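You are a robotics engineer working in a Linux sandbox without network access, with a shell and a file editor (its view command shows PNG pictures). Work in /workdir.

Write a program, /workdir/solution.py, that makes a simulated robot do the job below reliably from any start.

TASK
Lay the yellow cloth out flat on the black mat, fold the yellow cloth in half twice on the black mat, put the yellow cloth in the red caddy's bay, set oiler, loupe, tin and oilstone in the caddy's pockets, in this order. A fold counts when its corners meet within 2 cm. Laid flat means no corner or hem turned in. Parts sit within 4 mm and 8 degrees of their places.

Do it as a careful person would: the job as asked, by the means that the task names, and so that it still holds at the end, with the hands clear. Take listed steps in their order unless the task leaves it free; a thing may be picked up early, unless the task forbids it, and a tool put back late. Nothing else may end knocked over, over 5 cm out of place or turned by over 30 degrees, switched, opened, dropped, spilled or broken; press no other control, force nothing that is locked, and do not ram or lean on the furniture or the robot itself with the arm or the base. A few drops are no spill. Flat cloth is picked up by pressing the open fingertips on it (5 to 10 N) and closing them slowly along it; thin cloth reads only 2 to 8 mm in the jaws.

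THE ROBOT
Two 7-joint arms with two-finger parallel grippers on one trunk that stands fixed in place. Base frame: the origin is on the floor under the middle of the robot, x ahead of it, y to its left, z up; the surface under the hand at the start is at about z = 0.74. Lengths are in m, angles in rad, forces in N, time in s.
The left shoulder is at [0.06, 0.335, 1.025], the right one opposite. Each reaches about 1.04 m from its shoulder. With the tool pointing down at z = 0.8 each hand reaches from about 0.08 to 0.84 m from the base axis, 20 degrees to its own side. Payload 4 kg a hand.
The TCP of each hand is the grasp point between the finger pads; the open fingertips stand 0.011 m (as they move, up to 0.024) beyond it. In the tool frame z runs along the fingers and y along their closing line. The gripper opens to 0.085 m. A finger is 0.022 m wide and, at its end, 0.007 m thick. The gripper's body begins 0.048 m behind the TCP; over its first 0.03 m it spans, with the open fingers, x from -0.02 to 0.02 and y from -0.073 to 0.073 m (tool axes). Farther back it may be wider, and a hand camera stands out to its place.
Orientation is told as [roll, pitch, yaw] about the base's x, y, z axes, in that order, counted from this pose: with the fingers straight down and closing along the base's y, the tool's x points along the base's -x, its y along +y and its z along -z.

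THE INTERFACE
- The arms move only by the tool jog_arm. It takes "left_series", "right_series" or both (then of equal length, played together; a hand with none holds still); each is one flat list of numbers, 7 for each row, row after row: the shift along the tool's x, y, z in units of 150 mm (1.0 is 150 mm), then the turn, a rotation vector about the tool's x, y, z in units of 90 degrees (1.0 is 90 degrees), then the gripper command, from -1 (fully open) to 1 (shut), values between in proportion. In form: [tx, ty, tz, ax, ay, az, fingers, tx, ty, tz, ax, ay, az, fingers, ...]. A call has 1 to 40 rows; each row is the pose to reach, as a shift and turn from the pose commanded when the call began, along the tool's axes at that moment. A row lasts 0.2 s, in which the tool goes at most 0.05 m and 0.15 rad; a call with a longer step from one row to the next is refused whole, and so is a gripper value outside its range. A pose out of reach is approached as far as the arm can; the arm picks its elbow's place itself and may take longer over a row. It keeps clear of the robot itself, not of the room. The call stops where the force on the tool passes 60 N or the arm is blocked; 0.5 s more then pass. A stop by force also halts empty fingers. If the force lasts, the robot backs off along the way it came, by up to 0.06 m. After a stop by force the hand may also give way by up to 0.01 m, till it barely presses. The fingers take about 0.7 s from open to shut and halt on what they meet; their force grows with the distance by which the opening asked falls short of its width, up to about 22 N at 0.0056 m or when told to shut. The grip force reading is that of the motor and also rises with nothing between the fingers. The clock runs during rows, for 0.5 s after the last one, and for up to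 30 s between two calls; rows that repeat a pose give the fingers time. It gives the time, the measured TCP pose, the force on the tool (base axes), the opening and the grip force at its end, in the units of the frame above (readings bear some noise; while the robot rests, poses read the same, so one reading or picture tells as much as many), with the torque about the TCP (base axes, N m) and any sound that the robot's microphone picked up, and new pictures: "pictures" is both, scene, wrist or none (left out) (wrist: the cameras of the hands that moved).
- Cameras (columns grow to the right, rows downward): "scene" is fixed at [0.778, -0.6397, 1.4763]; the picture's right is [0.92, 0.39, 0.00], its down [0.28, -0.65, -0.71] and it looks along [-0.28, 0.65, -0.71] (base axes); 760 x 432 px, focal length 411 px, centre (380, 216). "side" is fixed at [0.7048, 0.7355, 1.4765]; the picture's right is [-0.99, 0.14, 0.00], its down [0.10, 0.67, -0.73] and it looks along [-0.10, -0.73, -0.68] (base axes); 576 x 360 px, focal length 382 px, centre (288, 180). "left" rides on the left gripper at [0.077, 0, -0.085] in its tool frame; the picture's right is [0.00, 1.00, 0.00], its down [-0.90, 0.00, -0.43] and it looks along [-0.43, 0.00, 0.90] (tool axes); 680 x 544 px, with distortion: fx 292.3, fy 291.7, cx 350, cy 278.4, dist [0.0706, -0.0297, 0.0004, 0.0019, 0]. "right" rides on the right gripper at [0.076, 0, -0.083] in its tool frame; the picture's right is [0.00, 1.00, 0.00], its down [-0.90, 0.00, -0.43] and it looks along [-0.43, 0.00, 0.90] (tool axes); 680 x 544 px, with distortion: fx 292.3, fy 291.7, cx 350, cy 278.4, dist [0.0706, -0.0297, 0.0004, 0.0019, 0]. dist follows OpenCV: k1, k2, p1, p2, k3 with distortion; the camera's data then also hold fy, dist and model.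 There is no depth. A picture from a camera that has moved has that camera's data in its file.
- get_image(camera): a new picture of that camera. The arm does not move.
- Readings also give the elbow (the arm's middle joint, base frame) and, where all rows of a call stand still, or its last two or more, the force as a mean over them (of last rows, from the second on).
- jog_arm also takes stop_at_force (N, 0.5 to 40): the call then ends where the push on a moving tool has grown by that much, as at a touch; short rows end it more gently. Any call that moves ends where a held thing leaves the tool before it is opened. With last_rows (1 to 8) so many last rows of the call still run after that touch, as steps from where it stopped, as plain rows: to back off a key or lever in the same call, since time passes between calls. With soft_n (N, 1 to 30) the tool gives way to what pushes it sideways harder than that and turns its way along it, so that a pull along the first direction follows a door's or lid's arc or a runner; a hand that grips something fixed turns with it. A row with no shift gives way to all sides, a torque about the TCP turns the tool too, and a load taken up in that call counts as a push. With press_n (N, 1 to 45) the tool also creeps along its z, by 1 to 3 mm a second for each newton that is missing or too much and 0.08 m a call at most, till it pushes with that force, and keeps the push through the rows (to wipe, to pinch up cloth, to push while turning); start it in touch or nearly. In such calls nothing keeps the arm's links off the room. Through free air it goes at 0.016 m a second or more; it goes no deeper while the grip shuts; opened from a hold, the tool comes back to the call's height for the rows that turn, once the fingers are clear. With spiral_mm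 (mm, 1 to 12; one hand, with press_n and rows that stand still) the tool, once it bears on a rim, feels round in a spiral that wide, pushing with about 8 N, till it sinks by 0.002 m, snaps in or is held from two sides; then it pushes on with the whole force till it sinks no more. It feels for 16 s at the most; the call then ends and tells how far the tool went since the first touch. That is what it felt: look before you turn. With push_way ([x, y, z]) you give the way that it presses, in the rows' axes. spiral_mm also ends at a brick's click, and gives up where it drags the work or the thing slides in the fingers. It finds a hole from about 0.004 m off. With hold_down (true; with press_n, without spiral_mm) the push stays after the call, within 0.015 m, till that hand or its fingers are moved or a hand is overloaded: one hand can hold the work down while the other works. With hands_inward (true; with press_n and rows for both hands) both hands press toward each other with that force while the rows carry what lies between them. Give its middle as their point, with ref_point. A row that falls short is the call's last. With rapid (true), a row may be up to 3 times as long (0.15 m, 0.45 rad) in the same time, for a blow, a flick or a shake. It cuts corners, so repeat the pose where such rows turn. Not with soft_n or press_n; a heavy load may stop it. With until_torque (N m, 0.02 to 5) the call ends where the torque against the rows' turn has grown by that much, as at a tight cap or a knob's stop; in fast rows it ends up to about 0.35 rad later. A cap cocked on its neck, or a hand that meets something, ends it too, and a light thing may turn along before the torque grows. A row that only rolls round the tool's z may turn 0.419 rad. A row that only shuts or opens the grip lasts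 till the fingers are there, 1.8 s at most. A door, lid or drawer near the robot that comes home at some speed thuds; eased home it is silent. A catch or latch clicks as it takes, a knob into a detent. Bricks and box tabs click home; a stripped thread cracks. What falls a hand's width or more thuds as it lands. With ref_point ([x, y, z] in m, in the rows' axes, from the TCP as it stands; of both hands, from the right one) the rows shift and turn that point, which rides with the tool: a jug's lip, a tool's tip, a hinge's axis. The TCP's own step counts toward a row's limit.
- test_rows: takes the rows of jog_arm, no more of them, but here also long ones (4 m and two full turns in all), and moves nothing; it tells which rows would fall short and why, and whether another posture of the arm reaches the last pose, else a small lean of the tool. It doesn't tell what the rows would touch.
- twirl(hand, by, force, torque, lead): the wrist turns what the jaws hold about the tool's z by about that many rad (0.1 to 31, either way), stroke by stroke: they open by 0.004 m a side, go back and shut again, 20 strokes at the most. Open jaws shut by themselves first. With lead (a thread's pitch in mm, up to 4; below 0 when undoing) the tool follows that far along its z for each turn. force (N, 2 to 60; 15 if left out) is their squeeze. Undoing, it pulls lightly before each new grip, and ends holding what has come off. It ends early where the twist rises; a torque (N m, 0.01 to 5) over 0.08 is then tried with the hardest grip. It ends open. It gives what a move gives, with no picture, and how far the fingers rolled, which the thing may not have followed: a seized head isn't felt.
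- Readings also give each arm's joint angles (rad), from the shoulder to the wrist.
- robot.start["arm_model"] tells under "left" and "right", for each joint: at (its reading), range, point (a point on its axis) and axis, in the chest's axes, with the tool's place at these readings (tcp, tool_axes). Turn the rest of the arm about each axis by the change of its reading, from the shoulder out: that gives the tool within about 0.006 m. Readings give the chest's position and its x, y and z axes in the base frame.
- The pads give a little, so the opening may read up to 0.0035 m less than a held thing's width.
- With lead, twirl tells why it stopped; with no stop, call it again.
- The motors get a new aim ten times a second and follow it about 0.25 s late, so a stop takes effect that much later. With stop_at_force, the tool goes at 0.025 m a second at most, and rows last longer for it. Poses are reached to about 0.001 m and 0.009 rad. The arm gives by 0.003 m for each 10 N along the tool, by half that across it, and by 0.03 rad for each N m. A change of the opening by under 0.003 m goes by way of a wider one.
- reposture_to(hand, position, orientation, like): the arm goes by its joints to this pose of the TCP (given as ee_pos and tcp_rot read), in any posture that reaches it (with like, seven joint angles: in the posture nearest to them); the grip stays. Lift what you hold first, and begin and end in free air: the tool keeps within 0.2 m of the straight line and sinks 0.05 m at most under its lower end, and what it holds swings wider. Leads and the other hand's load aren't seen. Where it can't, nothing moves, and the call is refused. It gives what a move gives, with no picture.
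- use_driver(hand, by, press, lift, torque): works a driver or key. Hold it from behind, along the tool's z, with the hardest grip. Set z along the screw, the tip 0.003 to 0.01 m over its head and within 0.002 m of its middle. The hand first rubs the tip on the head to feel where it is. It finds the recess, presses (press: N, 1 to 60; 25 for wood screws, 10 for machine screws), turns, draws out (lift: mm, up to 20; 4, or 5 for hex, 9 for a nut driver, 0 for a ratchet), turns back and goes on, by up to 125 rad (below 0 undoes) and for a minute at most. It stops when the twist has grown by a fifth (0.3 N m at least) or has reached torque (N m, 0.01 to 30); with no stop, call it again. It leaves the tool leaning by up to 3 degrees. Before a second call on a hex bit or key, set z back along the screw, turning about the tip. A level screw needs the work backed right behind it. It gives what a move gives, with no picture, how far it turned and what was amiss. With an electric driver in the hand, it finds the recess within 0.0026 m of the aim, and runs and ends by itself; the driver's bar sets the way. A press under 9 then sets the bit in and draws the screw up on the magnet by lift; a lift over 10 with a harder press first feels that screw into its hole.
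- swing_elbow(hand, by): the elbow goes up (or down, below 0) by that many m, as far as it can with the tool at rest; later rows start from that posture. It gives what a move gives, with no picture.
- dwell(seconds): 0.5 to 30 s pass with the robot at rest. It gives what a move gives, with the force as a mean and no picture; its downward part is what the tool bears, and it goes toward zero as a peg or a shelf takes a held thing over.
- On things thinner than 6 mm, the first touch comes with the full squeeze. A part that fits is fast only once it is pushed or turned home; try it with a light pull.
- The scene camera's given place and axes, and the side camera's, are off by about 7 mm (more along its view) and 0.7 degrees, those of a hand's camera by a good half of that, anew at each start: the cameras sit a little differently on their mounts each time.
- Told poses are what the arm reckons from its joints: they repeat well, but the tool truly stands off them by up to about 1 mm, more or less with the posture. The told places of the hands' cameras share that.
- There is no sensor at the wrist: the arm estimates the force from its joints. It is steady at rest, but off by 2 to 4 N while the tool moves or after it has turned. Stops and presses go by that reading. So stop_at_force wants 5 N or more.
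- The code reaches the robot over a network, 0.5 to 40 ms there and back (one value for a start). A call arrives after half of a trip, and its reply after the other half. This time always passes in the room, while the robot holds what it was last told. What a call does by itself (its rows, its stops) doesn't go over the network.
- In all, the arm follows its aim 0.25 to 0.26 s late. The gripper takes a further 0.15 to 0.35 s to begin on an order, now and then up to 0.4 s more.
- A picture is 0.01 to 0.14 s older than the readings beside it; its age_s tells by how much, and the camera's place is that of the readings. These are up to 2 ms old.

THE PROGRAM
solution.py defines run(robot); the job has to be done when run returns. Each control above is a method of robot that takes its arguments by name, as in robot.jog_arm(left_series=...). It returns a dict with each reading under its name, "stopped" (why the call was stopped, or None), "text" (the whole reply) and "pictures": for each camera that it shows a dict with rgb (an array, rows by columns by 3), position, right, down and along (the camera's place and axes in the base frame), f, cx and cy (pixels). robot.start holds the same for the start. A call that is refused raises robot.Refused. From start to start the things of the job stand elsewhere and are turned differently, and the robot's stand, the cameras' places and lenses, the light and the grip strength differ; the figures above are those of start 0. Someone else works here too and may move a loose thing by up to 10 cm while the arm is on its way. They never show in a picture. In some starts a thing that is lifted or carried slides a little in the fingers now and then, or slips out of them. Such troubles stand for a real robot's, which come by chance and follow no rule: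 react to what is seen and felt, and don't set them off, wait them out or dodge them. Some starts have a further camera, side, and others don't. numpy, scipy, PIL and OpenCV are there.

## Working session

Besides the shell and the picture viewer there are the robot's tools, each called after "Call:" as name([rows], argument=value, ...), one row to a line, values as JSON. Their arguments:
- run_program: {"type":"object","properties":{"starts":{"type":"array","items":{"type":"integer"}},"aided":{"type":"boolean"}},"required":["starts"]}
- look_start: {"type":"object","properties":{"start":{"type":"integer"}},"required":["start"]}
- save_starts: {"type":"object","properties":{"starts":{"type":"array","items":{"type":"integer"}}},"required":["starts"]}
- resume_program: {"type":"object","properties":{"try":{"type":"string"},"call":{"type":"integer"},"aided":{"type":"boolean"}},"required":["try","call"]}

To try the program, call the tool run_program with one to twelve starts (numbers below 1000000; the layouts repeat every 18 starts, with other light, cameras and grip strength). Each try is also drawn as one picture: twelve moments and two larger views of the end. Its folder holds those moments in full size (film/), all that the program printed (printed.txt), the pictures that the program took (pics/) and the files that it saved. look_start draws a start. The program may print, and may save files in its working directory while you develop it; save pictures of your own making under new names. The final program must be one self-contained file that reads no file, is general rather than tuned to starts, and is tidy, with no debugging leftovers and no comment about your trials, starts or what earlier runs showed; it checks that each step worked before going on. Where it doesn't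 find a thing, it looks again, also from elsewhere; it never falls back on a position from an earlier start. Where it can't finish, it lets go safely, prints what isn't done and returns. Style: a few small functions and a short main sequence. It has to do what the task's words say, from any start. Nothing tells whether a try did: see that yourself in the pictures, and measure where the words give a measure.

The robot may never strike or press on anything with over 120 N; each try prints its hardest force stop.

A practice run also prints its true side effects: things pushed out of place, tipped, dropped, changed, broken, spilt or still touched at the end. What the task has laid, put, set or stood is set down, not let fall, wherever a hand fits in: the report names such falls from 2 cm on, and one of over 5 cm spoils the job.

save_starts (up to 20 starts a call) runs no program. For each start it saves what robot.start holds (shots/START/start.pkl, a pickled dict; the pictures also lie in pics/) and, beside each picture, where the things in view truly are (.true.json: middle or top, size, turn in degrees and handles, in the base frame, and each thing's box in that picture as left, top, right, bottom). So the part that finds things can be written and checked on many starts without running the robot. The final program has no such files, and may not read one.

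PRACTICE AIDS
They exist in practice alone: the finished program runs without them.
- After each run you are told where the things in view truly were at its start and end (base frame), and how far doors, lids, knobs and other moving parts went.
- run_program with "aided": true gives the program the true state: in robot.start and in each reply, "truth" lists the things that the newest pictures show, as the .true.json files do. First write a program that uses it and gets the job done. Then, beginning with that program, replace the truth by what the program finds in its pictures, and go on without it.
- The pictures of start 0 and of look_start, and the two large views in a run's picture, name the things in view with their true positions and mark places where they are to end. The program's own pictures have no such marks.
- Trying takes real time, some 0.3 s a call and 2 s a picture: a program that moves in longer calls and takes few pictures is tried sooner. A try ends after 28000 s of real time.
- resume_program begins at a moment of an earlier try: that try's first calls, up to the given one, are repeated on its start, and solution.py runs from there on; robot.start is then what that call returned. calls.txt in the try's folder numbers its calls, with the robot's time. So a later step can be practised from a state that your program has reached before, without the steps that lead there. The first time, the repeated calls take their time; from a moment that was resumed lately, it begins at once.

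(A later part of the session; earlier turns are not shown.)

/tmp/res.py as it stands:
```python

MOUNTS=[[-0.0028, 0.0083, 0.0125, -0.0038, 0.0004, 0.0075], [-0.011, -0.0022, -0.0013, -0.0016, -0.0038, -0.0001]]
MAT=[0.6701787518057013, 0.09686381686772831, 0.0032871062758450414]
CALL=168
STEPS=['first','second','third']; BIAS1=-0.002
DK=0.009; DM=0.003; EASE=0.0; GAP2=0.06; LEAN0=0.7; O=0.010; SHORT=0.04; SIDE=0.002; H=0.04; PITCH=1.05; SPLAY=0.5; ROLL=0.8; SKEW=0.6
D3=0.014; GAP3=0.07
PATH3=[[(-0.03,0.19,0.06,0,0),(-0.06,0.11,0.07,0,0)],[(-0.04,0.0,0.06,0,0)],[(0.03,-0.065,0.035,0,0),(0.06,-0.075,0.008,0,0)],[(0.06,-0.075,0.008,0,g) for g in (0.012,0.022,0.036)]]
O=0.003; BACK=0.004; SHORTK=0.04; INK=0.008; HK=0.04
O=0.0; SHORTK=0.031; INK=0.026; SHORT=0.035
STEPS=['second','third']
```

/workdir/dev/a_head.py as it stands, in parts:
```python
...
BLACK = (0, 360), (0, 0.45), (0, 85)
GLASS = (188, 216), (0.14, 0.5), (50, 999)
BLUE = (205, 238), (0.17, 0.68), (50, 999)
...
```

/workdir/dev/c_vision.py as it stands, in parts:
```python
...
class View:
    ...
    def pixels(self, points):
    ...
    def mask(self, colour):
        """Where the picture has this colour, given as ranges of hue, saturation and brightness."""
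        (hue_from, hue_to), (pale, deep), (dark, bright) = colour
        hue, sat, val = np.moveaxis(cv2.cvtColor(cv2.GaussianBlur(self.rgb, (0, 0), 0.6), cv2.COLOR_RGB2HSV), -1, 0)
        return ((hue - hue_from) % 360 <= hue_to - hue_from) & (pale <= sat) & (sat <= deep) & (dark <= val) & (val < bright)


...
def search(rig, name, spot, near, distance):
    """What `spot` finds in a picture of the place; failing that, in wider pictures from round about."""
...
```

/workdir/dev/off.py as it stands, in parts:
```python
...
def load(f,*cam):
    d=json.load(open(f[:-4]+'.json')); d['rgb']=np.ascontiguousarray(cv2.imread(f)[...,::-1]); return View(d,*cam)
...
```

```bash
cd /workdir; cat dev/e_parts.py dev/dbg.py dev/e22.py dev/res.py
```

```text
# ---------------------------------------------------------------- seeing the caddy and the parts

def rim_of(sides):
    """Points round a circle or an oblong, and the outward direction at each."""
    if len(sides) == 1:
        normals = direction(np.arange(48) * np.pi / 24).T
        return normals * sides[0] / 2, normals
    normals = direction(np.arange(48) // 12 * np.pi / 2).T
    along = np.tile(np.linspace(-0.8, 0.8, 12), 4)[:, None]
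    return (normals + along * leftward(normals.T).T) * sides / 2, normals


def fit_rim(view, image, frame, rim, z, spans):
    """Move a rim onto the edges where the image rises outward; gives its frame, its oversize and the share that fits."""
    def misfit(x):
        errors = np.sum((to_frame(x[:3], edge) - points) * normals, axis=1) - x[3]
        return 1000 * np.append(errors * (rise > 0), 0.002 * (x[2] - frame[2]))

    points, normals = rim
    x = np.append(frame, 0.0)
    for span in spans:
        across = np.arange(-span, span, 0.00025)
        probes = from_frame(x[:3], points[:, None] + across[:, None] * normals[:, None])
        index, rise = steepest(view.sample(at_height(probes, z), image), 3)
        edge = from_frame(x[:3], points + (0.00025 * index[:, None] - span) * normals)
        fit = least_squares(misfit, x, loss="cauchy", f_scale=span * 120, x_scale=0.01)
        x = fit.x
    return x[:3], x[3], np.mean((np.abs(fit.fun[:-1]) < 1) & (rise > 0))


def spot_red(view):
    """The outline of the largest red patch, or None."""
    plan = Plan((0.6, 0.0), 1.0, STRIP_Z, 0.003)
    patches = plan.outlines(cv2.morphologyEx(view.sample(plan.points, view.mask(RED)), cv2.MORPH_CLOSE, np.ones((3, 3))) > 0.5)
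    return patches[0] if patches and area(patches[0]) > 0.008 else None


def spot_caddy(view):
    """The caddy's frame, with its pockets toward -x, or None."""
    outline = spot_red(view)
    if outline is None or np.abs(np.sort(box_of(outline)[1]) - np.sort(CADDY_SIDES)).max() > 0.025:
        return None
    rims = [(rim_of(part.hole)[0] + part.pocket, rim_of(part.hole)[1]) for part in PARTS]
    fits = [fit_rim(view, view.rgb[..., 0], box_of(outline)[0] + [0, 0, turn], np.hstack(rims), STRIP_Z, (0.008, 0.004, 0.003))
            for turn in np.arange(4) * np.pi / 2]
    frame = max(fits, key=lambda fit: fit[2])[0]
    dbg("CADDY", frame.round(4), [round(fit[2], 2) for fit in fits])  #DBG
    return np.array([*frame[:2], wrap(frame[2])])


def pocket_of(caddy, part):
    return np.array([*from_frame(caddy, part.pocket), caddy[2]])


def stencils(sides, angle, step):
    """Weights that average over a patch of these sides, and over the band round it."""
    local = to_frame([0, 0, angle], Plan((0, 0), 25.001 * step, 0.0, step).points[..., :2])
    beyond = np.linalg.norm(local, axis=2) - sides[0] / 2 if len(sides) == 1 else (np.abs(local) - np.divide(sides, 2)).max(2)
    return [np.float32(zone / zone.sum()) for zone in (beyond < 0, (beyond > 0.002) & (beyond < 0.012))]


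def spot_part(view, part, near, half=0.4):
    """The rough frame of a standing part in a picture, or None."""
    plan = Plan(near, half, TABLE_Z + part.level - 0.003, 0.002)
    colours = np.dstack([view.sample(plan.points, view.mask(colour)) for colour in part.colours])
    angles, scores = np.arange(0, np.pi, np.pi if len(part.sides) == 1 else np.pi / 18), []
    for angle in angles:
        patch, band = stencils(part.sides, angle, plan.step)
        rarest = np.atleast_3d(cv2.filter2D(colours, -1, patch)).min(2)
        scores.append(np.minimum(cv2.filter2D(colours.max(2), -1, patch), 6 * rarest) - cv2.filter2D(colours[..., 0], -1, band))
    scores = np.array(scores)
    best = np.unravel_index(np.argmax(scores - 0.4 * np.linalg.norm(plan.points[..., :2] - near[:2], axis=2)), scores.shape)
    SCORE[:] = [scores[best], scores]  #DBG
    return np.array([*plan.points[best[1:]][:2], angles[best[0]]]) if scores[best] > 0.55 else None


def measure_part(view, part, near, foot=TABLE_Z):
    """The exact frame of a part that stands at the height `foot` about under the camera, or None."""
    frame = spot_part(view, part, near, 0.06)
    if frame is None:
        return None
    image = -sum(np.float32(view.mask(colour)) for colour in part.colours if colour != RED).clip(0, 1)
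    frame, oversize, share = fit_rim(view, image, frame, rim_of(part.sides), foot + part.level, (0.006, 0.004, 0.003))
    dbg_part("PART", part, frame, oversize, share, view)  #DBG
    return frame if share > 0.6 and abs(oversize) < 0.0015 else None


def measure_pocket(view, part, caddy):
    """The exact frame of the part's empty pocket, or None if it is not there."""
    frame, oversize, share = fit_rim(view, view.rgb[..., 0], pocket_of(caddy, part), rim_of(part.hole), STRIP_Z, (0.007, 0.004, 0.003))
    dbg("POCKET", part.name, np.round((frame - pocket_of(caddy, part)) * 1000, 1), round(oversize * 1000, 1), round(share, 2))  #DBG
    return frame if share > 0.65 and abs(oversize) < 0.0015 else None


class Bench:
    """Where the mat, the caddy and the parts were last seen."""

    def __init__(self, rig):
        self.rig, self.parts = rig, {}
        self.mat = calibrate(rig, find_mat(rig))
        red = spot_red(rig.picture("scene"))
        self.caddy = self.mat if red is None else red.mean(0)
        self.find_caddy()

    def find_caddy(self):
        self.caddy = search(self.rig, "caddy", spot_caddy, self.caddy[:2] - [0.04, 0], 0.42)

    def front(self):
        """The middle of the table between the robot and the caddy."""
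        return self.caddy[:2] - [0.26, 0]

    def survey(self):
        view = look(self.rig, nearest_hand(self.front()), self.front(), 0.45)
        for part in PARTS:
            frame = spot_part(view, part, self.parts.get(part, self.front()))
            if frame is not None:
                self.parts[part] = frame
                dbg_part("SEEN", part, frame, 0, SCORE[0], view)  #DBG

    def obstacles(self, but=None):
        """Balls that cover the parts and the caddy's rim."""
        balls = [[*xy, 0.758, 0.012] for xy in from_frame(self.caddy, rim_of(BAY_SIDES + 0.004)[0][::2] + BAY)]
        for part, frame in self.parts.items():
            if part is not but:
                balls += part_balls(part, frame, TABLE_Z)
        return np.array(balls)


def part_balls(part, frame, foot):
    radius, half = part.sides[0] / 2, (part.sides[-1] - part.sides[0]) / 2
    heights = np.arange(part.level - radius * 0.7, 0, -0.025)
    balls = [[*from_frame(frame, [0, y]), foot + z, 1.2 * radius] for y in {-half, 0, half} for z in heights]
    return balls + [[*frame[:2], foot + z, 0.01] for z in np.arange(part.height - 0.008, part.level, -0.015)]


# ---------------------------------------------------------------- placing the parts

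def grip_pose(part, xy, foot, heading, gap=0.0):
    """The hand round a part whose foot is at this place; the camera's side is the high one."""
    p = pose(xy, foot + part.level, heading, gap, part.lean * direction(heading))
    p[:3] -= (finger_reach(part.sides[0]) - part.bite) * tool_axes(p)[:, 2]
    return p


def camera_over(p, xy):
    """The pose shifted so that its camera stands straight over this place."""
    return changed(p, shift=xy[:2] - p[:2] - (tool_axes(p) @ [0.076, 0, -0.083])[:2])


def best_grip(bench, hand, part, frame, headings):
    """Of these headings, the one that is in reach and leaves the most room round the hand."""
    def merit(heading):
        p = grip_pose(part, frame, TABLE_Z, heading, part.sides[0] + 0.012)
        in_reach = all(reachable(hand, q) for q in (changed(p, 0.06), camera_over(changed(p, 0.06), frame)))
        room = min(clearance(body(hand, p), bench.obstacles(part)), 0.015)
        return in_reach + room - 0.003 * abs(heading - outward(hand, frame))

    return max((outward(hand, frame) + wrap(heading - outward(hand, frame)) for heading in headings), key=merit)


def holds_part(rig, hand, part):
    return rig.grip[hand] == 0 and -0.011 < rig.gap(hand) - part.sides[0] < 0.004


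def pick(bench, hand, part):
    """Find the part, look at it from straight above and grip it; true if the hand has it."""
    rig, near = bench.rig, bench.parts.get(part, bench.front())
    frame = bench.parts[part] = search(rig, part.name, lambda view: spot_part(view, part, near), near, 0.36)
    headings = np.arange(-1.5, 1.6, 0.15) + outward(hand, frame) if len(part.sides) == 1 else frame[2] + np.pi * np.array([-0.5, 0.5])
    heading, gap = best_grip(bench, hand, part, frame, headings), part.sides[0] + 0.014
    over = TABLE_Z + max(part.height - part.level + 0.03, 0.07)
    rig.travel({hand: leaned(hand, camera_over(grip_pose(part, frame, TABLE_Z + 0.13, heading, gap), frame)),
                other(hand): aside(other(hand), frame)})
    rig.go(hand, camera_over(grip_pose(part, frame, over, heading, gap), frame), speed=0.15, hold=1)
    exact = measure_part(rig.picture(hand), part, frame)
    if exact is None or np.linalg.norm(exact[:2] - frame[:2]) > 0.015:
        return False
    heading += wrap(exact[2] - frame[2], np.pi)
    rig.go(hand, *[grip_pose(part, exact, foot, heading, gap) for foot in (over, TABLE_Z + 0.04)], speed=0.12)
    if rig.go(hand, grip_pose(part, exact, TABLE_Z, heading, gap), stop_at_force=7):
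        rig.go(hand, grip_pose(part, exact, TABLE_Z, heading))
    if not holds_part(rig, hand, part):
        release(rig, hand, gap)
    return holds_part(rig, hand, part)


def release(rig, hand, gap):
    p = changed(rig.pose(hand), gap=gap)
    rig.go(hand, p)
    back = -0.03 * tool_axes(p)[:, 2]
    rig.go(hand, changed(p, back[2], back[:2]), leaned(hand, changed(p, 0.13, back[:2])), speed=0.12)


def carry_part(bench, hand, part, goal):
    """Lift the part just enough to pass the other things and take it to the goal; true if it is still held."""
    rig, start = bench.rig, bench.rig.pose(hand)
    for z in goal[2] + np.array([0, 0.025, 0.1]):
        path = [leaned(hand, changed(p, z - p[2])) for p in (start, goal)]
        swept = [body(hand, p) for p in np.linspace(*path, 15)]
        swept += [part_balls(part, [*tips_at(p)[:2], p[3] + np.pi / 2], tips_at(p)[2] + part.bite - part.level) for p in np.linspace(*path, 15)]
        if clearance(np.vstack(swept), bench.obstacles(part)) > 0.003:
            break
    rig.go(hand, *path, goal, speed=0.12, hold=1)
    return holds_part(rig, hand, part)


def over_pocket(bench, hand, part):
    """Carry the part to the caddy and measure its pocket; gives the pose that seats it, or None."""
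    rig, pocket = bench.rig, pocket_of(bench.caddy, part)
    headings = [part.heading] if part.lean else [side * part.heading + turn for side in (-1, 1) for turn in (0, np.pi)]
    heading = best_grip(bench, hand, part, pocket, pocket[2] + np.array(headings))
    if not carry_part(bench, hand, part, camera_over(grip_pose(part, pocket, STRIP_Z + 0.022, heading), pocket)):
        return None
    exact = measure_pocket(rig.picture(hand), part, bench.caddy)
    if exact is None:
        return None
    bench.caddy[:2] += (exact - pocket)[:2]
    return grip_pose(part, exact, FLOOR_Z, heading)


def seat(rig, hand, part, seated):
    """Lower the part into its pocket, feeling round for it if it meets the rim; true if it went in."""
    rig.go(hand, changed(seated, rig.pose(hand)[2] - seated[2]), speed=0.1)
    rig.go(hand, changed(seated, 0.02), changed(seated, -0.001), speed=0.015, stop_at_force=6)
    if holds_part(rig, hand, part) and rig.pose(hand)[2] > seated[2] + 0.005:
        rig.play({hand: [rig.pose(hand)] * 5}, press_n=8, spiral_mm=5, push_way=downward(rig, [hand]))
    return rig.pose(hand)[2] < seated[2] + 0.011


def put_back(bench, hand, part, picked):
    """Stand the part where it was taken from."""
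    if carry_part(bench, hand, part, changed(picked, 0.045)):
        bench.rig.go(hand, changed(picked, -0.002), stop_at_force=6)


def sits(bench, hand, part):
    """Whether the part is seen upright at the bottom of its pocket."""
    pocket = pocket_of(bench.caddy, part)
    p = camera_over(pose(pocket, 0.9, outward(hand, pocket), FULL_GAP), pocket)
    bench.rig.travel({hand: leaned(hand, p), other(hand): aside(other(hand), pocket)})
    frame = measure_part(bench.rig.picture(hand), part, pocket, FLOOR_Z)
    askew = frame is None or (len(part.sides) == 2 and abs(wrap(frame[2] - pocket[2], np.pi)) > 0.1)
    return not askew and np.linalg.norm(frame[:2] - pocket[:2]) < 0.004


def set_part(bench, part):
    """Set a part in its pocket."""
    rig, hand = bench.rig, nearest_hand(bench.caddy)
    for _ in range(6):
        if not pick(bench, hand, part):
            continue
        picked = rig.pose(hand)
        seated = over_pocket(bench, hand, part)
        if (seated is None or not seat(rig, hand, part, seated)) and holds_part(rig, hand, part):
            put_back(bench, hand, part, picked)
        release(rig, hand, part.sides[0] + 0.005)
        if sits(bench, hand, part):
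            bench.parts[part] = pocket_of(bench.caddy, part)
            return
        bench.find_caddy()
    raise Failure(f"the {part.name} does not sit in its pocket")
SCORE = []  #DBG

import time as _time, pickle as _pickle
_T0 = _time.time(); TRUTH = {}; LAST = []; _N = [0, 0]
def dbg(*a):
    with open("log.txt", "a") as f: print(*a, file=f)
def dbg_truth(reply):
    _N[0] += 1
    for t in reply.get("truth") or []: TRUTH[t["name"]] = t
def dbg_call(rig, rows, first, options):
    s = rig.state; dbg_truth(s)
    out = f"  #{_N[0]} t={s['time']:.1f} real={_time.time()-_T0:.0f} {options or ''}"
    for h, poses in rows.items():
        goal = poses[first:first + 40][-1]; p = rig.pose(h)
        miss = np.linalg.norm(goal[:3] - p[:3])
        out += f" | {h[0]} {np.round(p[:6], 3).tolist()} gap={s[h+'_finger_gap']} F={s[h+'_ft_force']}"
        if miss > 0.006 and not options: out += f" MISS {miss:.3f} q={s[h+'_joint angles']}"
    extra = [l for l in s["text"].split("\n") if not l.startswith(("left", "right", "chest", "time"))]
    dbg(out, *extra)
def dbg_cloth(tag, view, mat, outline=None, marks=()):
    plan = Plan(mat[:2] - [0.03, 0], 0.27, MAT_Z, 0.00125)
    im = np.ascontiguousarray(view.sample(plan.points).astype(np.uint8)[..., ::-1])
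    px = lambda p: tuple(int(round(v)) for v in (np.asarray(p[:2]) - plan.origin) / plan.step)
    c = TRUTH.get("yellow cloth")
    if c:
        for k, col in zip(c["own_corners"], ((0, 0, 255), (0, 255, 0), (255, 0, 255), (255, 255, 0))): cv2.circle(im, px(k), 4, col, 1)
        dbg("CLOTH", tag, c["own_corners"], c["lies_open"], c["top_z"], "hems", np.linalg.norm(np.array(c["own_corners"]) - np.roll(c["own_corners"], -1, 0), axis=1).round(3).tolist(), {k: v for k, v in c.items() if k not in ("own_corners", "lies_open", "top_z", "name", "box", "corners", "centre")})
    for m in marks: cv2.drawMarker(im, px(m), (255, 60, 0), cv2.MARKER_CROSS, 9, 1)
    im = np.ascontiguousarray(im.transpose(1, 0, 2)[::-1, ::-1])
    cv2.putText(im, f"{tag} #{_N[0]}" + (f" a={openness(outline):.3f}" if outline is not None else ""), (4, im.shape[0] - 6), 0, 0.55, (255, 255, 255), 1)
    _N[1] += 1
    cv2.imwrite(f"d{_N[1]:02d}.jpg", im)
    _pickle.dump(dict(tag=tag, call=_N[0], outline=outline, mat=mat, truth=c, marks=marks), open(f"d{_N[1]:02d}.pkl", "wb"))

def true_obstacles():
    out = []
    for n, r in (("black loupe", .024), ("small oiler", .024), ("marking blue tin", .03), ("orange oilstone", .04)):
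        if n in TRUTH:
            c = TRUTH[n]["centre"]
            out += [[c[0], c[1], z, r] for z in ((0.76, 0.8, 0.84) if "oiler" in n else (c[2],))]
    return np.array(out)

def guarded(main):
    def run(robot):
        try: main(robot)
        except Exception:
            import traceback; dbg("EXC", traceback.format_exc())
    return run

def resumed(robot):
    rig = Rig(robot); dbg_truth(robot.start); _N[0] = CALL
    rig.cameras = {h: (np.array(m), np.array(g)) for h, (m, g) in STATE["cameras"].items()}
    bench = Bench.__new__(Bench); bench.rig = rig; bench.mat = np.array(STATE["mat"]); bench.caddy = np.array(STATE["caddy"]); bench.parts = {}
    return bench

def dbg_bench(bench):
    dbg("STATE", dict(cameras={h: [np.round(x, 5).tolist() for x in c] for h, c in bench.rig.cameras.items()}, mat=bench.mat.round(5).tolist(), caddy=bench.caddy.round(5).tolist()))

TRUE_NAME = {"oiler": "small oiler", "loupe": "black loupe", "tin": "marking blue tin", "oilstone": "orange oilstone"}
def dbg_part(tag, part, frame, oversize, share, view):
    t = TRUTH.get(TRUE_NAME[part.name])
    dbg(tag, part.name, f"#{_N[0]}", frame.round(4).tolist(), "err", t and np.round((frame[:2] - t["centre"][:2]) * 1000, 1).tolist(), t and t["foot_top_z"], t and t["tilt"], "over", round(oversize * 1000, 1), "share", round(float(share), 2))

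@guarded
def run(robot):
    rig = Rig(robot); dbg_truth(robot.start); _N[0] = 0
    bench = Bench(rig); dbg_bench(bench); bench.survey()
    for part in PARTS:
        try: set_part(bench, part); dbg("DONE", part.name)
        except Failure as e: dbg("Failure", e)
import sys,re
# res.py TRY CALL : constants for a resumed run -> /tmp/res.py
L=open(f'/workdir/runs/{sys.argv[1]}/log.txt').read()
m=[eval(x)[:6] for x in re.findall(r'^mount (\[.*?\])',L,re.M)]
open('/tmp/res.py','w').write(f"\nMOUNTS={m}\nMAT={re.search(r'^mat (.*?])',L,re.M)[1]}\nCALL={sys.argv[2]}\n"+'\n'.join(sys.argv[3:])+'\n')
```

```bash
cd /workdir; cat dev/x_common.py dev/e21.py; cat /tmp/p2.txt; for f in mk.sh x2.sh show.sh last.sh mont.py off.py ev.py seq.py lint.py fake.py; do echo "--- $f"; cat dev/$f; done; ls; ls runs 2>/dev/null | tail -20
```

```text
def probe(rig, tag):
    v = rig.picture("scene")
    c = np.array(TRUTH["yellow cloth"]["own_corners"]); t = np.mean([tips_at(rig.pose(h)) for h in HANDS if rig.grip[h] == 0] or [[0, 0, 0]], 0)
    dbg("HELD", tag, "tip", np.round(t * 1000 - [0, 0, 743]).astype(int).tolist(), np.round((c - [t[0], t[1], MAT_Z]) * 1000).astype(int).tolist(), "xy spread", int(1000 * np.linalg.norm((c[:, None] - c)[..., :2], axis=2).max()))
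    if not t.any(): return
    u = v.pixels(t * [1, 1, 0.5] + [0, 0.03, 0.37]).astype(int)
    _N[1] += 1
    cv2.imwrite(f"p{_N[1]:02d}.jpg", v.rgb[max(u[1] - 55, 0):u[1] + 55, u[0] - 55:u[0] + 55, ::-1], [1, 98])

def path(rig, poses, way, PATH, side=0):
    for seg in PATH:
        rig.move({hand: [on_tips(hand, tips_at(p)[:2] + x * way + (s[0] if s else 0) * leftward(way), MAT_Z + h, p[3], 0, lean=lean * way) for x, h, lean, *s in seg] for hand, p in poses.items()}, speed=0.1)
        probe(rig, str(seg[-1]))
    let_go(rig, list(poses))


def wrist_pic(rig, hand):
    v = rig.picture(hand); _N[1] += 1; cv2.imwrite(f"c{_N[1]:02d}.jpg", v.rgb[130:470, 180:520, ::-1], [1, 95])

def corner_pinch(hand, corner, inward, lean=0.0, depth=0.013, gap=0.07):
    out = outward(hand, corner)
    heading = out + wrap(bearing(inward) - out, np.pi)
    way = direction(heading)
    p = on_tips(hand, corner + depth * inward, MAT_Z, heading, gap, way, lean * way)
    return on_tips(hand, corner + depth * inward + way * min(0.04 * np.linalg.norm(p[4:6]), 0.008), MAT_Z, heading, gap, way, lean * way)

from scipy.optimize import minimize
def arranged(wishes, obstacles, room=0.03):
    def poses(x, more=0):
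        return {h: tips_pose(w[0], w[1], w[2], max(w[3], more), w[4] + l) for (h, w), l in zip(wishes.items(), x.reshape(-1, 2))}
    def slack(x):
        ps = poses(x, room)
        return np.array([arms_apart(ps) - 0.01] + [v for h, p in ps.items() for v in (ARM_REACH - 0.002 - np.linalg.norm(arm_joints(h, p)[1] - SHOULDER[h]), clearance(body(h, p), obstacles) - 0.005)]) * 10
    x0 = np.zeros(4)
    r = minimize(lambda x: x @ x, x0, constraints={"type": "ineq", "fun": slack}, method="SLSQP", options={"maxiter": 25, "ftol": 1e-4})
    if min(w[1] for w in wishes.values()) < MAT_Z + 0.03: dbg("HELD arranged", [np.round(p[4:6], 2).tolist() for p in poses(r.x).values()], slack(r.x).min().round(3))
    return poses(r.x)

def result(rig, mat, tag="end"):
    rig.picture("scene"); N = np.array(TRUTH["yellow cloth"]["centre"][:2])
    v = look(rig, nearest_hand(N), N, 0.3)
    plan = Plan(N, 0.12 if TRUTH["yellow cloth"]["lies_open"] < 0.4 else 0.18, MAT_Z + 0.006, 0.0005)
    im = np.ascontiguousarray(v.sample(plan.points).astype(np.uint8)[..., ::-1])
    for k, col in zip(TRUTH["yellow cloth"]["own_corners"], ((0, 0, 255), (0, 255, 0), (255, 0, 255), (255, 255, 0))):
        cv2.circle(im, tuple(int(round(x)) for x in (v.ground(v.pixels(np.array(k)), MAT_Z + 0.006)[0] - plan.origin) / plan.step), 5, col, 1)
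    _N[1] += 1; cv2.imwrite(f"c{_N[1]:02d}.jpg", im.transpose(1, 0, 2)[::-1, ::-1], [1, 95])
    probe(rig, f"{tag} open {TRUTH['yellow cloth']['lies_open']} top {TRUTH['yellow cloth']['top_z']}")

def turned(p, rotvec, xy, z, gap=0.0):
    """The pose p turned about base axes, with its fingertips at xy and z."""
    axes = Rotation.from_rotvec(rotvec).as_matrix() @ tool_axes(p)
    lean = unit(axes[:2, 2]) * np.arccos(-axes[2, 2])
    side = Rotation.from_rotvec([-lean[1], lean[0], 0]).apply(axes[:, 0])
    return tips_pose(xy, z, p[3] + wrap(bearing(side) - p[3]), gap, lean)

def flipped(p, way, pitch, splay, xy, z, gap=0.0):
    axis = at_height(leftward(way), 0.0)
    fingers = tool_axes(p)[:, 2]
    q = turned(p, splay * unit(np.cross(fingers, axis * np.sign(axis @ fingers))), xy, z)
    return turned(q, pitch * axis, xy, z, gap)

def fold1_stations(poses, mat, obstacles):
    tips = {h: tips_at(p)[:2] for h, p in poses.items()}; mid = middle_of(poses)
    turn = wrap(mat[2] + (0 if side_of(mat) > 0 else np.pi) - bearing(tips["left"] - tips["right"]))
    way = leftward(direction(mat[2]))
    hems = from_frame(mat, [-0.025, np.clip(-mat[1], -0.05, 0.1) - 0.07])
    def st(place, t, h, lean):
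        return arranged({hand: (from_frame([*place, t * turn], tips[hand] - mid), MAT_Z + h, p[3] + t * turn, 0.0, lean * way) for hand, p in poses.items()}, obstacles)
    start = hems - 0.07 * way
    up = [st(mid, 0, 0.08, 0), st(mid, 0, 0.15, 0)] + [st(mid + t * (start - mid), t, 0.15, 0.3 * t) for t in (0.25, 0.5, 0.75, 1)]
    down = [st(hems + x * way, 1, h, l) for x, h, l in ((-0.07, 0.135, 0.3), (0.04, 0.097, 0.4), (0.135, 0.014, 0.4))]
    return up, down

def first(rig, mat):
    o = look_at_cloth(rig, mat); c = corners_of(o)
    middles = c[2:].mean(0), c[:2].mean(0)
    line = unit(middles[0] - middles[1])
    poses = {hand: level_pinch(hand, middle - side * (0.012 - depth_in(o, middle)) * line + BIAS1 * leftward(line), bearing(line), 0.04, -side_of(mat) * np.pi / 2) for hand, middle, side in zip(HANDS, middles, (1, -1))}
    assert pinch(rig, poses)
    up, down = fold1_stations({h: rig.pose(h) for h in HANDS}, mat, true_obstacles())
    carry(rig, up[:2], speed=0.1)
    carry(rig, up[2:], speed=0.1)
    carry(rig, down, speed=0.1)
    let_go(rig, HANDS)
    result(rig, mat)

def second(rig, mat):
    o = look_at_cloth(rig, mat); c = corners_of(o)
    way = unit(c[1:3].mean(0) - c[[0, 3]].mean(0)); across = leftward(way)
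    S = dict(zip(HANDS, (1, -1)))
    poses = {"left": corner_pinch("left", c[3], unit(way - across), LEAN0, DM, GAP2), "right": corner_pinch("right", c[0], unit(way + across), LEAN0, DK, GAP2)}
    assert pinch(rig, poses, {h: -S[h] * across * EASE / GAP2 for h in HANDS})
    now = {h: rig.pose(h) for h in HANDS}
    dbg("HELD corners", np.round(c * 1000).tolist(), [np.round(tips_at(p) * 1000).tolist() for p in now.values()], [rig.gap(h) for h in HANDS])
    def st(places, h, t, gap=0):
        out = {}
        for hand, p in now.items():
            q = flipped(p, way, PITCH * t, SPLAY * t, places[hand], MAT_Z + h, gap)
            axis = tool_axes(q)[:, 2]
            out[hand] = turned(q, axis * np.sign(axis[:2] @ across) * ROLL * t * t, places[hand], MAT_Z + h, gap)
        return out
    base = {h: tips_at(p)[:2] + 0.003 * S[h] * across for h, p in now.items()}
    carry(rig, [st(base, 0.06, 0.15), st(base, 0.15, 0.4)], speed=0.07)
    far = {}
    for h in HANDS:
        oo = cloth_outline(rig.picture(h), mat)
        far[h] = oo[np.argmax(oo @ (way + 0.7 * S[h] * across))]
    dbg("HELD far", [np.round(f * 1000).tolist() for f in far.values()])
    mid = (far["left"] + far["right"]) / 2
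    half = (base["left"] - base["right"]) / 2
    ends = {h: mid - SHORT * way + SIDE * across + S[h] * (half + (O - 0.003) * across + SKEW * way * ((far["left"] - far["right"]) @ way) / 2) for h in HANDS}
    carry(rig, [st({h: base[h] + part * (ends[h] - base[h]) for h in HANDS}, *s) for part, *s in [(0.5,0.11,0.75),(0.9,H+0.02,1),(1,H,1)]], speed=0.07)
    pull = lambda: (np.subtract(rig.state["right_ft_force"], rig.state["left_ft_force"])[:2] @ across) / 2
    wide = lambda w: {h: ends[h] + S[h] * w * across for h in HANDS}
    T = [pull()]; w = 0
    while w > -0.01 and (len(T) < 2 or T[-2] - T[-1] > 1.0):
        w -= 0.002; carry(rig, [st(wide(w), H, 1)]); T.append(pull())
    probe(rig, f"w {w:.3f} T {np.round(T, 1).tolist()}")
    carry(rig, [{"left": st(wide(w), H, 1, g)["left"]} for g in (0.008, 0.018, 0.035)])
    ends["right"] = far["right"] - SHORTK * way + INK * across
    carry(rig, [{"right": st(ends, HK, 1, g)["right"]} for g in (0, 0, 0, 0.008, 0.018, 0.035)], speed=0.04); wrist_pic(rig, "right")
    carry(rig, [{h: changed(rig.pose(h), 0.02, 0.03 * S[h] * across) for h in HANDS}], speed=0.05); rise(rig, HANDS, 0.039)
    result(rig, mat)

def third(rig, mat):
    rig.picture("scene")
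    o = look_at_cloth(rig, np.array(TRUTH["yellow cloth"]["centre"][:2]), "right"); c = corners_of(o)
    inward = unit(unit(c[0] - c[1]) + unit(c[2] - c[1]))
    p = corner_pinch("right", c[1], inward, 0.0, D3, GAP3)
    dbg("HELD corner", c[1], p.round(3))
    assert pinch(rig, {"right": p}); probe(rig, f"pinched {rig.gap('right')}"); wrist_pic(rig, "right")
    bay = np.array(TRUTH["red caddy's bay"]["top"][:2]); p = rig.pose("right")
    for seg in PATH3:
        rig.go("right", *[on_tips("right", bay + [x, y], MAT_Z + h, p[3], g, lean=l * direction(p[3])) for x, y, h, l, g in seg], speed=0.08); probe(rig, str(seg[-1]))
    rise(rig, ["right"], 0.02, 0.039); rise(rig, ["right"], 0.1)
    result(rig, mat)

@guarded
def run(robot):
    rig, mat = resumed(robot)
    for step in STEPS: globals()[step](rig, mat)
STEPS=['first','second','third']; BIAS1=-0.002
DK=0.009; DM=0.003; EASE=0.0; GAP2=0.06; LEAN0=0.7; O=0.010; SHORT=0.04; SIDE=0.002; H=0.04; PITCH=1.05; SPLAY=0.5; ROLL=0.8; SKEW=0.6
D3=0.014; GAP3=0.07
PATH3=[[(-0.03,0.19,0.06,0,0),(-0.06,0.11,0.07,0,0)],[(-0.04,0.0,0.06,0,0)],[(0.03,-0.065,0.035,0,0),(0.06,-0.075,0.008,0,0)],[(0.06,-0.075,0.008,0,g) for g in (0.012,0.022,0.036)]]
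O=0.003; BACK=0.004; SHORTK=0.04; INK=0.008; HK=0.04
O=0.0; SHORTK=0.031; INK=0.026; SHORT=0.035
--- mk.sh
#!/bin/bash
# mk.sh main.py : debug build
cd /workdir; cat dev/a_head.py dev/b_motion.py dev/c_vision.py dev/d_cloth.py $(ls dev/e_parts.py 2>/dev/null) dev/dbg.py "$@" > solution.py; python3 dev/lint.py solution.py; date
--- x2.sh
#!/bin/bash
# x2.sh CALL "overrides" [file]
cd /workdir; python3 dev/res.py 010_start1 $1 "$(cat /tmp/p2.txt)" "$2" "$(cat /tmp/p3.txt)"; dev/mk.sh /tmp/res.py dev/x_common.py dev/${3:-e21}.py | grep -v "^unused"; rm -f /tmp/m.png
--- show.sh
#!/bin/bash
cd /workdir; dev/last.sh ${1:-200}; R=$(ls -d runs/* | tail -1); python3 dev/mont.py /tmp/m.png ${2:-4} ${3:-330} $(ls $R/[cdp][0-9]*.jpg | awk -F/ '{print substr($NF,2) " " $0}' | sort -n | cut -d' ' -f2)
--- last.sh
#!/bin/bash
# short report of the newest run
cd /workdir; R=$(ls -d runs/* | tail -1)
grep -E "^(CLOTH|HELD|PINCH|SLIP|EXC|[A-Za-z]*Error|  File|Failure)|Force stop|blocked" $R/log.txt | sed -E 's/real=[0-9]+//; s/ \{\}$//' | cut -c1-${1:-230}
--- mont.py
import sys,cv2,numpy as np,glob
# mont.py out cols width files...
out,cols,w=sys.argv[1],int(sys.argv[2]),int(sys.argv[3])
ims=[]
for f in sys.argv[4:]:
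    im=cv2.imread(f)
    if im is None: continue
    s=w/im.shape[1]
    im=cv2.resize(im,(w,int(im.shape[0]*s)),interpolation=cv2.INTER_AREA if s<1 else cv2.INTER_CUBIC)
    lab=f.replace('runs/','').replace('/pics','').replace('.png','').replace('.jpg','').replace('start','s')
    cv2.putText(im,lab,(4,14),0,0.45,(0,255,0),1)
    ims.append(im)
H=max(i.shape[0] for i in ims)
ims=[np.pad(i,((0,H-i.shape[0]),(0,0),(0,0))) for i in ims]
while len(ims)%cols: ims.append(ims[0]*0)
cv2.imwrite(out,np.vstack([np.hstack(ims[i:i+cols]) for i in range(0,len(ims),cols)]))
--- off.py
# offline helpers
import json,glob,os,sys,re
import cv2,numpy as np
src=''.join(open('/workdir/dev/'+f).read() for f in ('a_head.py','b_motion.py','c_vision.py','d_cloth.py','e_parts.py') if os.path.exists('/workdir/dev/'+f))
exec(src)
def dbg(*a): pass
def load(f,*cam):
    d=json.load(open(f[:-4]+'.json')); d['rgb']=np.ascontiguousarray(cv2.imread(f)[...,::-1]); return View(d,*cam)
def truth0(s):
    th={}
    for f in glob.glob(f'/workdir/shots/{s%18}/pics/*.true.json'):
        for t in json.load(open(f))['things']: th[t['name']]=t
    return th
def mounts(run):
    L=open(f'/workdir/runs/{run}/log.txt').read()
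    return dict(zip(HANDS,[np.array(eval(x)[:6]) for x in re.findall(r'^mount (\[.*?\])',L,re.M)]))
import pickle
def calib(run,h):
    f=f'/workdir/runs/{run}/calib_{h}.pkl'
    if not os.path.exists(f):
        fs=[x for x in sorted(glob.glob(f'/workdir/runs/{run}/pics/*_{h}.png')) if not os.path.basename(x).startswith('000')][:4]
        t=np.r_[truth0(int(run.split('start')[1]))['black mat']['top'][:2],0]
        m,mat=fit_mount([load(x) for x in fs],t+[0.003,0.003,0])
        grey=np.median([load(x).sample(Plan(mat,0.14,MAT_Z,0.005).points) for x in fs],axis=(0,1,2))
        pickle.dump((m,mat,grey),open(f,'wb'))
    return pickle.load(open(f,'rb'))
--- ev.py
import sys,glob,re
# ev.py run : one line of events per try
for f in sorted(glob.glob(f'/workdir/runs/{sys.argv[1]}*/log.txt')):
    out=[]; L=open(f).read().split('\n')
    for i,l in enumerate(L):
        if l.startswith('CLOTH'):
            m=re.match(r'CLOTH (\S*).*\]\] (\S+)',l); out.append(f'|{float(m[2])*100:.0f} {m[1]}')
        elif l.startswith('PINCH FAILED'): out.append('FAIL')
        elif l.startswith('SLIP'): out.append('SLIP')
        elif l.startswith('UNWIND'): out.append('UNWIND')
        elif ' MISS ' in l: out.append('MISS')
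        elif "'press_n'" in l: out.append('('+','.join(f'{float(g)*1000:.1f}' for g in re.findall(r'gap=(\S+)',l))+')')
    print(f.split('/')[3],' '.join(out))
--- seq.py
import sys,glob,cv2,numpy as np
# seq.py width cols dirs... : one block of rows per try
w,cols=int(sys.argv[1]),int(sys.argv[2]); rows=[]
for d in sys.argv[3:]:
    d,_,k=d.partition(':')
    fs=sorted(glob.glob(f'/workdir/runs/{d}/d*.jpg'))
    if k: fs=eval(f'fs[{k}]')
    ims=[cv2.resize(cv2.imread(f),(w,w),interpolation=cv2.INTER_AREA) for f in fs]
    for f,i in zip(fs,ims): cv2.putText(i,d.split('start')[1]+'/'+f[-6:-4],(2,11),0,0.4,(0,255,0),1)
    while len(ims)%cols: ims.append(ims[0]*0)
    rows+=[np.hstack(ims[i:i+cols]) for i in range(0,len(ims),cols)]
cv2.imwrite('/tmp/m.png',np.vstack(rows))
--- lint.py
import dis,sys,builtins,types
src=open(sys.argv[1]).read(); code=compile(src,'s','exec'); g={}; exec(code,g); used=set()
def walk(c):
    for i in dis.get_instructions(c):
        if i.opname in('LOAD_GLOBAL','LOAD_NAME'):
            used.add(i.argval)
            if i.opname=='LOAD_GLOBAL' and i.argval not in g and not hasattr(builtins,i.argval): print('UNDEFINED',i.argval,'in',c.co_name)
    for k in c.co_consts:
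        if isinstance(k,types.CodeType): walk(k)
walk(code); print('unused:',[n for n in g if n not in used and not n.startswith('__') and n!='run'])
--- fake.py
# kinematic stand-in for the robot, to catch slips in the code before a real try
import pickle,glob,json,numpy as np
from scipy.spatial.transform import Rotation as R_
class Fake:
    class Refused(Exception): pass
    def __init__(s,n):
        s.start=pickle.load(open(f'/workdir/shots/{n}/start.pkl','rb'))
        s.start['truth']=[t for f in glob.glob(f'/workdir/shots/{n}/pics/*.true.json') for t in json.load(open(f))['things']]
        s.st=dict(s.start)
    def jog_arm(s,**k):
        s.st=dict(s.st); D=np.diag([-1.,1,-1])
        for h in ('left','right'):
            if h+'_series' in k:
                rows=np.array(k[h+'_series']).reshape(-1,7); assert len(rows)<=40
                pr=np.vstack([np.zeros(7),rows])
                assert np.linalg.norm(np.diff(pr[:,:3],axis=0),axis=1).max()*.15<=.05,'step'
                Rs=R_.from_rotvec(pr[:,3:6]*np.pi/2); assert (Rs[:-1].inv()*Rs[1:]).magnitude().max()<=.15,'turn'
                A=R_.from_euler('xyz',s.st[h+'_tcp_rot']).as_matrix()@D
                s.st[h+'_ee_pos']=list(s.st[h+'_ee_pos']+A@rows[-1,:3]*.15)
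                s.st[h+'_tcp_rot']=list(R_.from_matrix(A@Rs[-1].as_matrix()@D).as_euler('xyz'))
                s.st[h+'_finger_gap']=max((1-rows[-1,6])/2*.085,.002)
        s.st['time']+=.2*len(rows)+.5
        return s.st
__pycache__
dev
dev_bak1
pics
runs
shots
solution.py
start0
summ.py
040_start1
041_start1
042_start1
043_start1
044_start1
045_start1
046_start1
047_start1
048_start19
048_start21
048_start23
048_start25
048_start27
048_start28
048_start29
048_start30
048_start31
048_start32
048_start34
048_start35
```

```bash
cd /workdir; cp -r dev dev_bak2; grep -E "^(PART|SEEN|Failure|DONE)" runs/048_start19/log.txt | head -14; grep -E "^(PART|SEEN|Failure|DONE)" runs/048_start25/log.txt | head -10; ls runs/048_start19/pics | grep png | tr '\n' ' '; echo; grep -vE "^(mount|STATE)" runs/048_start28/log.txt | tail -42 | head -22 | cut -c1-260; ls runs/048_start28/pics | grep png | tr '\n' ' '; ls runs/048_start28
```

```text
SEEN oiler #23 [0.5214, -0.4327, 0.0] err [-3.6, -0.7] [0.74, 0.858] 0 over 0 share 0.75
SEEN loupe #23 [0.4114, -0.0747, 0.0] err [-1.6, 0.3] [0.74, 0.78] 0 over 0 share 0.86
SEEN tin #23 [0.4674, -0.2087, 0.0] err [-0.6, -0.7] [0.74, 0.772] 0 over 0 share 0.99
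SEEN oilstone #23 [0.4814, -0.3367, 2.4435] err [-1.6, 0.3] [0.74, 0.765] 0 over 0 share 0.95
PART oiler #28 [0.522, -0.4326, 0.0] err [-3.0, -0.6] [0.74, 0.858] 0 over 0.4 share 0.92
PART oiler #39 [0.5968, -0.1672, -0.0] err [-2.2, -1.2] [0.744, 0.862] 0 over 0.1 share 1.0
DONE oiler
PART loupe #44 [0.4097, -0.079, 0.0] err [-3.3, -4.0] [0.74, 0.78] 0 over 1.6 share 0.58
PART loupe #49 [0.41, -0.0789, -0.0037] err [-3.0, -3.9] [0.74, 0.78] 0 over 1.6 share 0.52
PART loupe #54 [0.4099, -0.079, -0.0] err [-3.1, -4.0] [0.74, 0.78] 0 over 1.7 share 0.58
PART loupe #59 [0.4102, -0.0791, 0.0032] err [-2.8, -4.1] [0.74, 0.78] 0 over -16.5 share 0.81
PART loupe #64 [0.4098, -0.0791, 0.0001] err [-3.2, -4.1] [0.74, 0.78] 0 over 1.8 share 0.67
PART loupe #69 [0.41, -0.0791, -0.0] err [-3.0, -4.1] [0.74, 0.78] 0 over 1.9 share 0.6
Failure the loupe does not sit in its pocket
SEEN oiler #23 [0.4117, -0.2434, 0.0] err [-0.3, 0.6] [0.74, 0.858] 0 over 0 share 0.79
SEEN loupe #23 [0.4797, -0.1254, 0.0] err [2.7, -0.4] [0.74, 0.78] 0 over 0 share 0.86
SEEN tin #23 [0.3897, 0.0306, 0.0] err [-0.3, 0.6] [0.74, 0.772] 0 over 0 share 0.97
SEEN oilstone #23 [0.5257, -0.3094, 0.3491] err [1.7, 1.6] [0.74, 0.765] 0 over 0 share 0.98
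PART oiler #28 [0.413, -0.243, 0.0] err [1.0, 1.0] [0.74, 0.858] 0 over 0.4 share 1.0
PART oiler #39 [0.601, -0.1156, -0.0] err [1.0, 0.4] [0.744, 0.862] 0 over -0.1 share 0.94
DONE oiler
PART loupe #44 [0.4791, -0.1272, -0.0021] err [2.1, -2.2] [0.74, 0.78] 0 over 2.1 share 0.27
PART loupe #49 [0.4797, -0.1275, -0.0] err [2.7, -2.5] [0.74, 0.78] 0 over 2.4 share 0.44
PART loupe #54 [0.4763, -0.1301, -0.0] err [-0.7, -5.1] [0.74, 0.78] 0 over 0.5 share 0.08
000_left.png 000_right.png 000_scene.png 000_side.png 005_left.png 008_left.png 010_left.png 012_left.png 015_right.png 017_right.png 020_right.png 022_right.png 023_scene.png 025_right.png 028_right.png 030_right.png 034_right.png 041_right.png 048_right.png 051_right.png 054_right.png 056_right.png 060_right.png 062_right.png 066_right.png 068_right.png 071_right.png 074_right.png 077_right.png 079_right.png 083_right.png 085_right.png 089_right.png 095_right.png 102_right.png 104_right.png 108_right.png 114_right.png 121_right.png 
  #51 t=86.9 real=158 {'stop_at_force': 6} | r [0.65, -0.263, 0.79, 1.568, 0.003, 0.403] gap=0.0323 F=[-1.4, -0.6, 1.0]
  #52 t=88.2 real=160  | r [0.65, -0.263, 0.789, 1.568, 0.003, 0.403] gap=0.0381 F=[-0.9, -0.1, -0.9]
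  #53 t=90.3 real=162  | r [0.65, -0.274, 0.92, 1.568, 0.003, 0.403] gap=0.0381 F=[-1.9, -0.1, -0.8]
  #54 t=93.2 real=166  | r [0.574, -0.27, 0.9, 0.124, -0.004, 0.002] gap=0.0853 F=[-2.1, -2.1, -3.1] | l [0.45, 0.101, 1.0, -0.54, -0.003, -0.001] gap=0.0853 F=[1.1, 0.8, -2.0]
PART loupe #55 [0.6493, -0.259, 0.0] err [-0.7, 1.0] [0.744, 0.784] 0 over -0.4 share 1.0
DONE loupe
  #56 t=94.8 real=170  | r [0.417, -0.15, 1.017, 0.475, 0.01, -0.005] gap=0.0853 F=[-1.6, -2.4, -1.6] | l [0.45, 0.225, 1.0, -0.276, 0.004, -0.003] gap=0.0853 F=[0.9, -0.7, -2.4]
  #58 t=96.2 real=173  | r [0.379, -0.172, 0.911, 0.475, -0.006, 0.0] gap=0.0643 F=[-1.7, -1.9, -2.5] | l [0.45, 0.223, 1.0, -0.281, -0.002, -0.001] gap=0.0853 F=[-0.7, 0.4, -2.2]
  #59 t=97.5 real=175  | r [0.38, -0.171, 0.851, 0.477, -0.005, -0.001] gap=0.0643 F=[-2.8, -2.2, -1.1]
PART tin #60 [0.4474, -0.1358, 0.0] err [0.4, 1.2] [0.74, 0.772] 0 over 0.2 share 1.0
  #61 t=99.3 real=178  | r [0.448, -0.136, 0.82, 0.468, 0.003, -0.001] gap=0.0643 F=[-2.2, -1.0, -2.2]
  #62 t=101.4 real=182 {'stop_at_force': 7} | r [0.447, -0.135, 0.782, 0.468, 0.003, -0.002] gap=0.0643 F=[0.9, -1.5, 0.9]
  #63 t=103.0 real=187  | r [0.448, -0.136, 0.78, 0.475, -0.003, 0.002] gap=0.0493 F=[-0.3, -1.0, 0.7]
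  #64 t=106.3 real=195  | r [0.57, -0.329, 0.847, 0.611, -0.003, 0.0] gap=0.0 F=[0.4, -3.7, 0.4] MISS 0.040 q=[-0.522, 0.915, -0.976, 1.539, 0.808, 1.134, -0.019] stopped in row 14 (right hand): the held thing left the tool; the commanded pose is now the measu
  #65 t=107.8 real=198  | r [0.569, -0.326, 0.847, 0.615, -0.001, 0.005] gap=0.0558 F=[1.4, -0.8, 0.3]
  #66 t=109.7 real=200  | r [0.57, -0.329, 0.977, 0.61, 0.0, 0.0] gap=0.0558 F=[-0.6, -0.7, 0.3]
  #67 t=111.3 real=202  | r [0.573, -0.313, 0.9, 0.037, -0.007, -0.0] gap=0.0853 F=[0.1, -1.4, 0.5] | l [0.45, 0.05, 1.0, -0.632, -0.002, 0.006] gap=0.0853 F=[0.2, 0.6, -2.6]
  #69 t=112.9 real=205  | r [0.672, -0.31, 1.078, 0.049, 0.032, 0.004] gap=0.0853 F=[1.0, -1.4, -1.2] | l [0.45, 0.051, 1.0, -0.63, 0.002, -0.006] gap=0.0853 F=[0.6, 0.2, -3.0]
CADDY [ 0.7511 -0.3103  6.2712] [np.float64(0.37), np.float64(0.43), np.float64(0.4), np.float64(0.76)]
  #71 t=115.9 real=210  | r [0.419, -0.151, 1.017, 0.469, 0.0, 0.0] gap=0.0853 F=[0.4, -1.5, -0.6] | l [0.45, 0.223, 1.0, -0.278, 0.0, 0.0] gap=0.0853 F=[-0.4, 0.2, -2.6]
  #73 t=118.3 real=214  | r [0.414, -0.154, 1.216, 0.475, 0.055, 0.027] gap=0.0853 F=[0.8, -0.6, -0.5] | l [0.45, 0.224, 1.0, -0.278, 0.0, 0.0] gap=0.0853 F=[-0.5, 1.3, -3.0]
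  #75 t=120.7 real=219  | r [0.423, -0.354, 1.219, -0.058, 0.034, 0.001] gap=0.0853 F=[0.1, -0.3, 0.2] | l [0.449, 0.052, 1.0, -0.63, -0.0, 0.003] gap=0.0853 F=[-0.1, -0.7, -1.9]
000_left.png 000_right.png 000_scene.png 000_side.png 005_left.png 008_left.png 010_left.png 013_left.png 016_right.png 018_right.png 021_right.png 023_right.png 024_scene.png 026_right.png 029_right.png 031_right.png 035_right.png 041_right.png 049_right.png 051_right.png 055_right.png 061_right.png 069_right.png 071_right.png 074_right.png 084_right.png 087_right.png 089_right.png 091_right.png 094_right.png 096_left.png 098_right.png 101_right.png 103_right.png 107_right.png 113_right.png 120_right.png calls.txt
film
film.png
log.txt
pics
printed.txt
solution.py
```

```bash
cd /workdir; cat > /tmp/t.py <<'E'
exec(open('/workdir/dev/off.py').read())
def st(run):
    L=open(f'/workdir/runs/{run}/log.txt').read(); return eval(re.search(r'^STATE (.*)$',L,re.M)[1])
ims=[]
for run,f,xyz in (('048_start19','051',(0.413,-0.075,0.779)),('048_start28','084',(0.516,-0.179,0.76)),('048_start28','087',(0.516,-0.179,0.76))):
    m,g=st(run)['cameras']['right']; v=load(f'runs/{run}/pics/{f}_right.png',np.array(m),np.array(g))
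    u=v.pixels(np.array(xyz)).astype(int); sl=np.s_[u[1]-70:u[1]+70,u[0]-70:u[0]+70]
    a=v.rgb[sl].clip(0,255).astype(np.uint8)[...,::-1]
    b=np.uint8(np.dstack([v.mask(GLASS if '19' in run else BLUE),v.mask(BLACK),v.mask(BLACK)*0])[sl])*255
    ims.append(np.vstack([a,b]))
cv2.imwrite('/tmp/m.png',cv2.resize(np.hstack(ims),None,fx=2.5,fy=2.5))
E
python3 /tmp/t.py; cat runs/048_start28/printed.txt | tail -3
```

```text
(no output)
```

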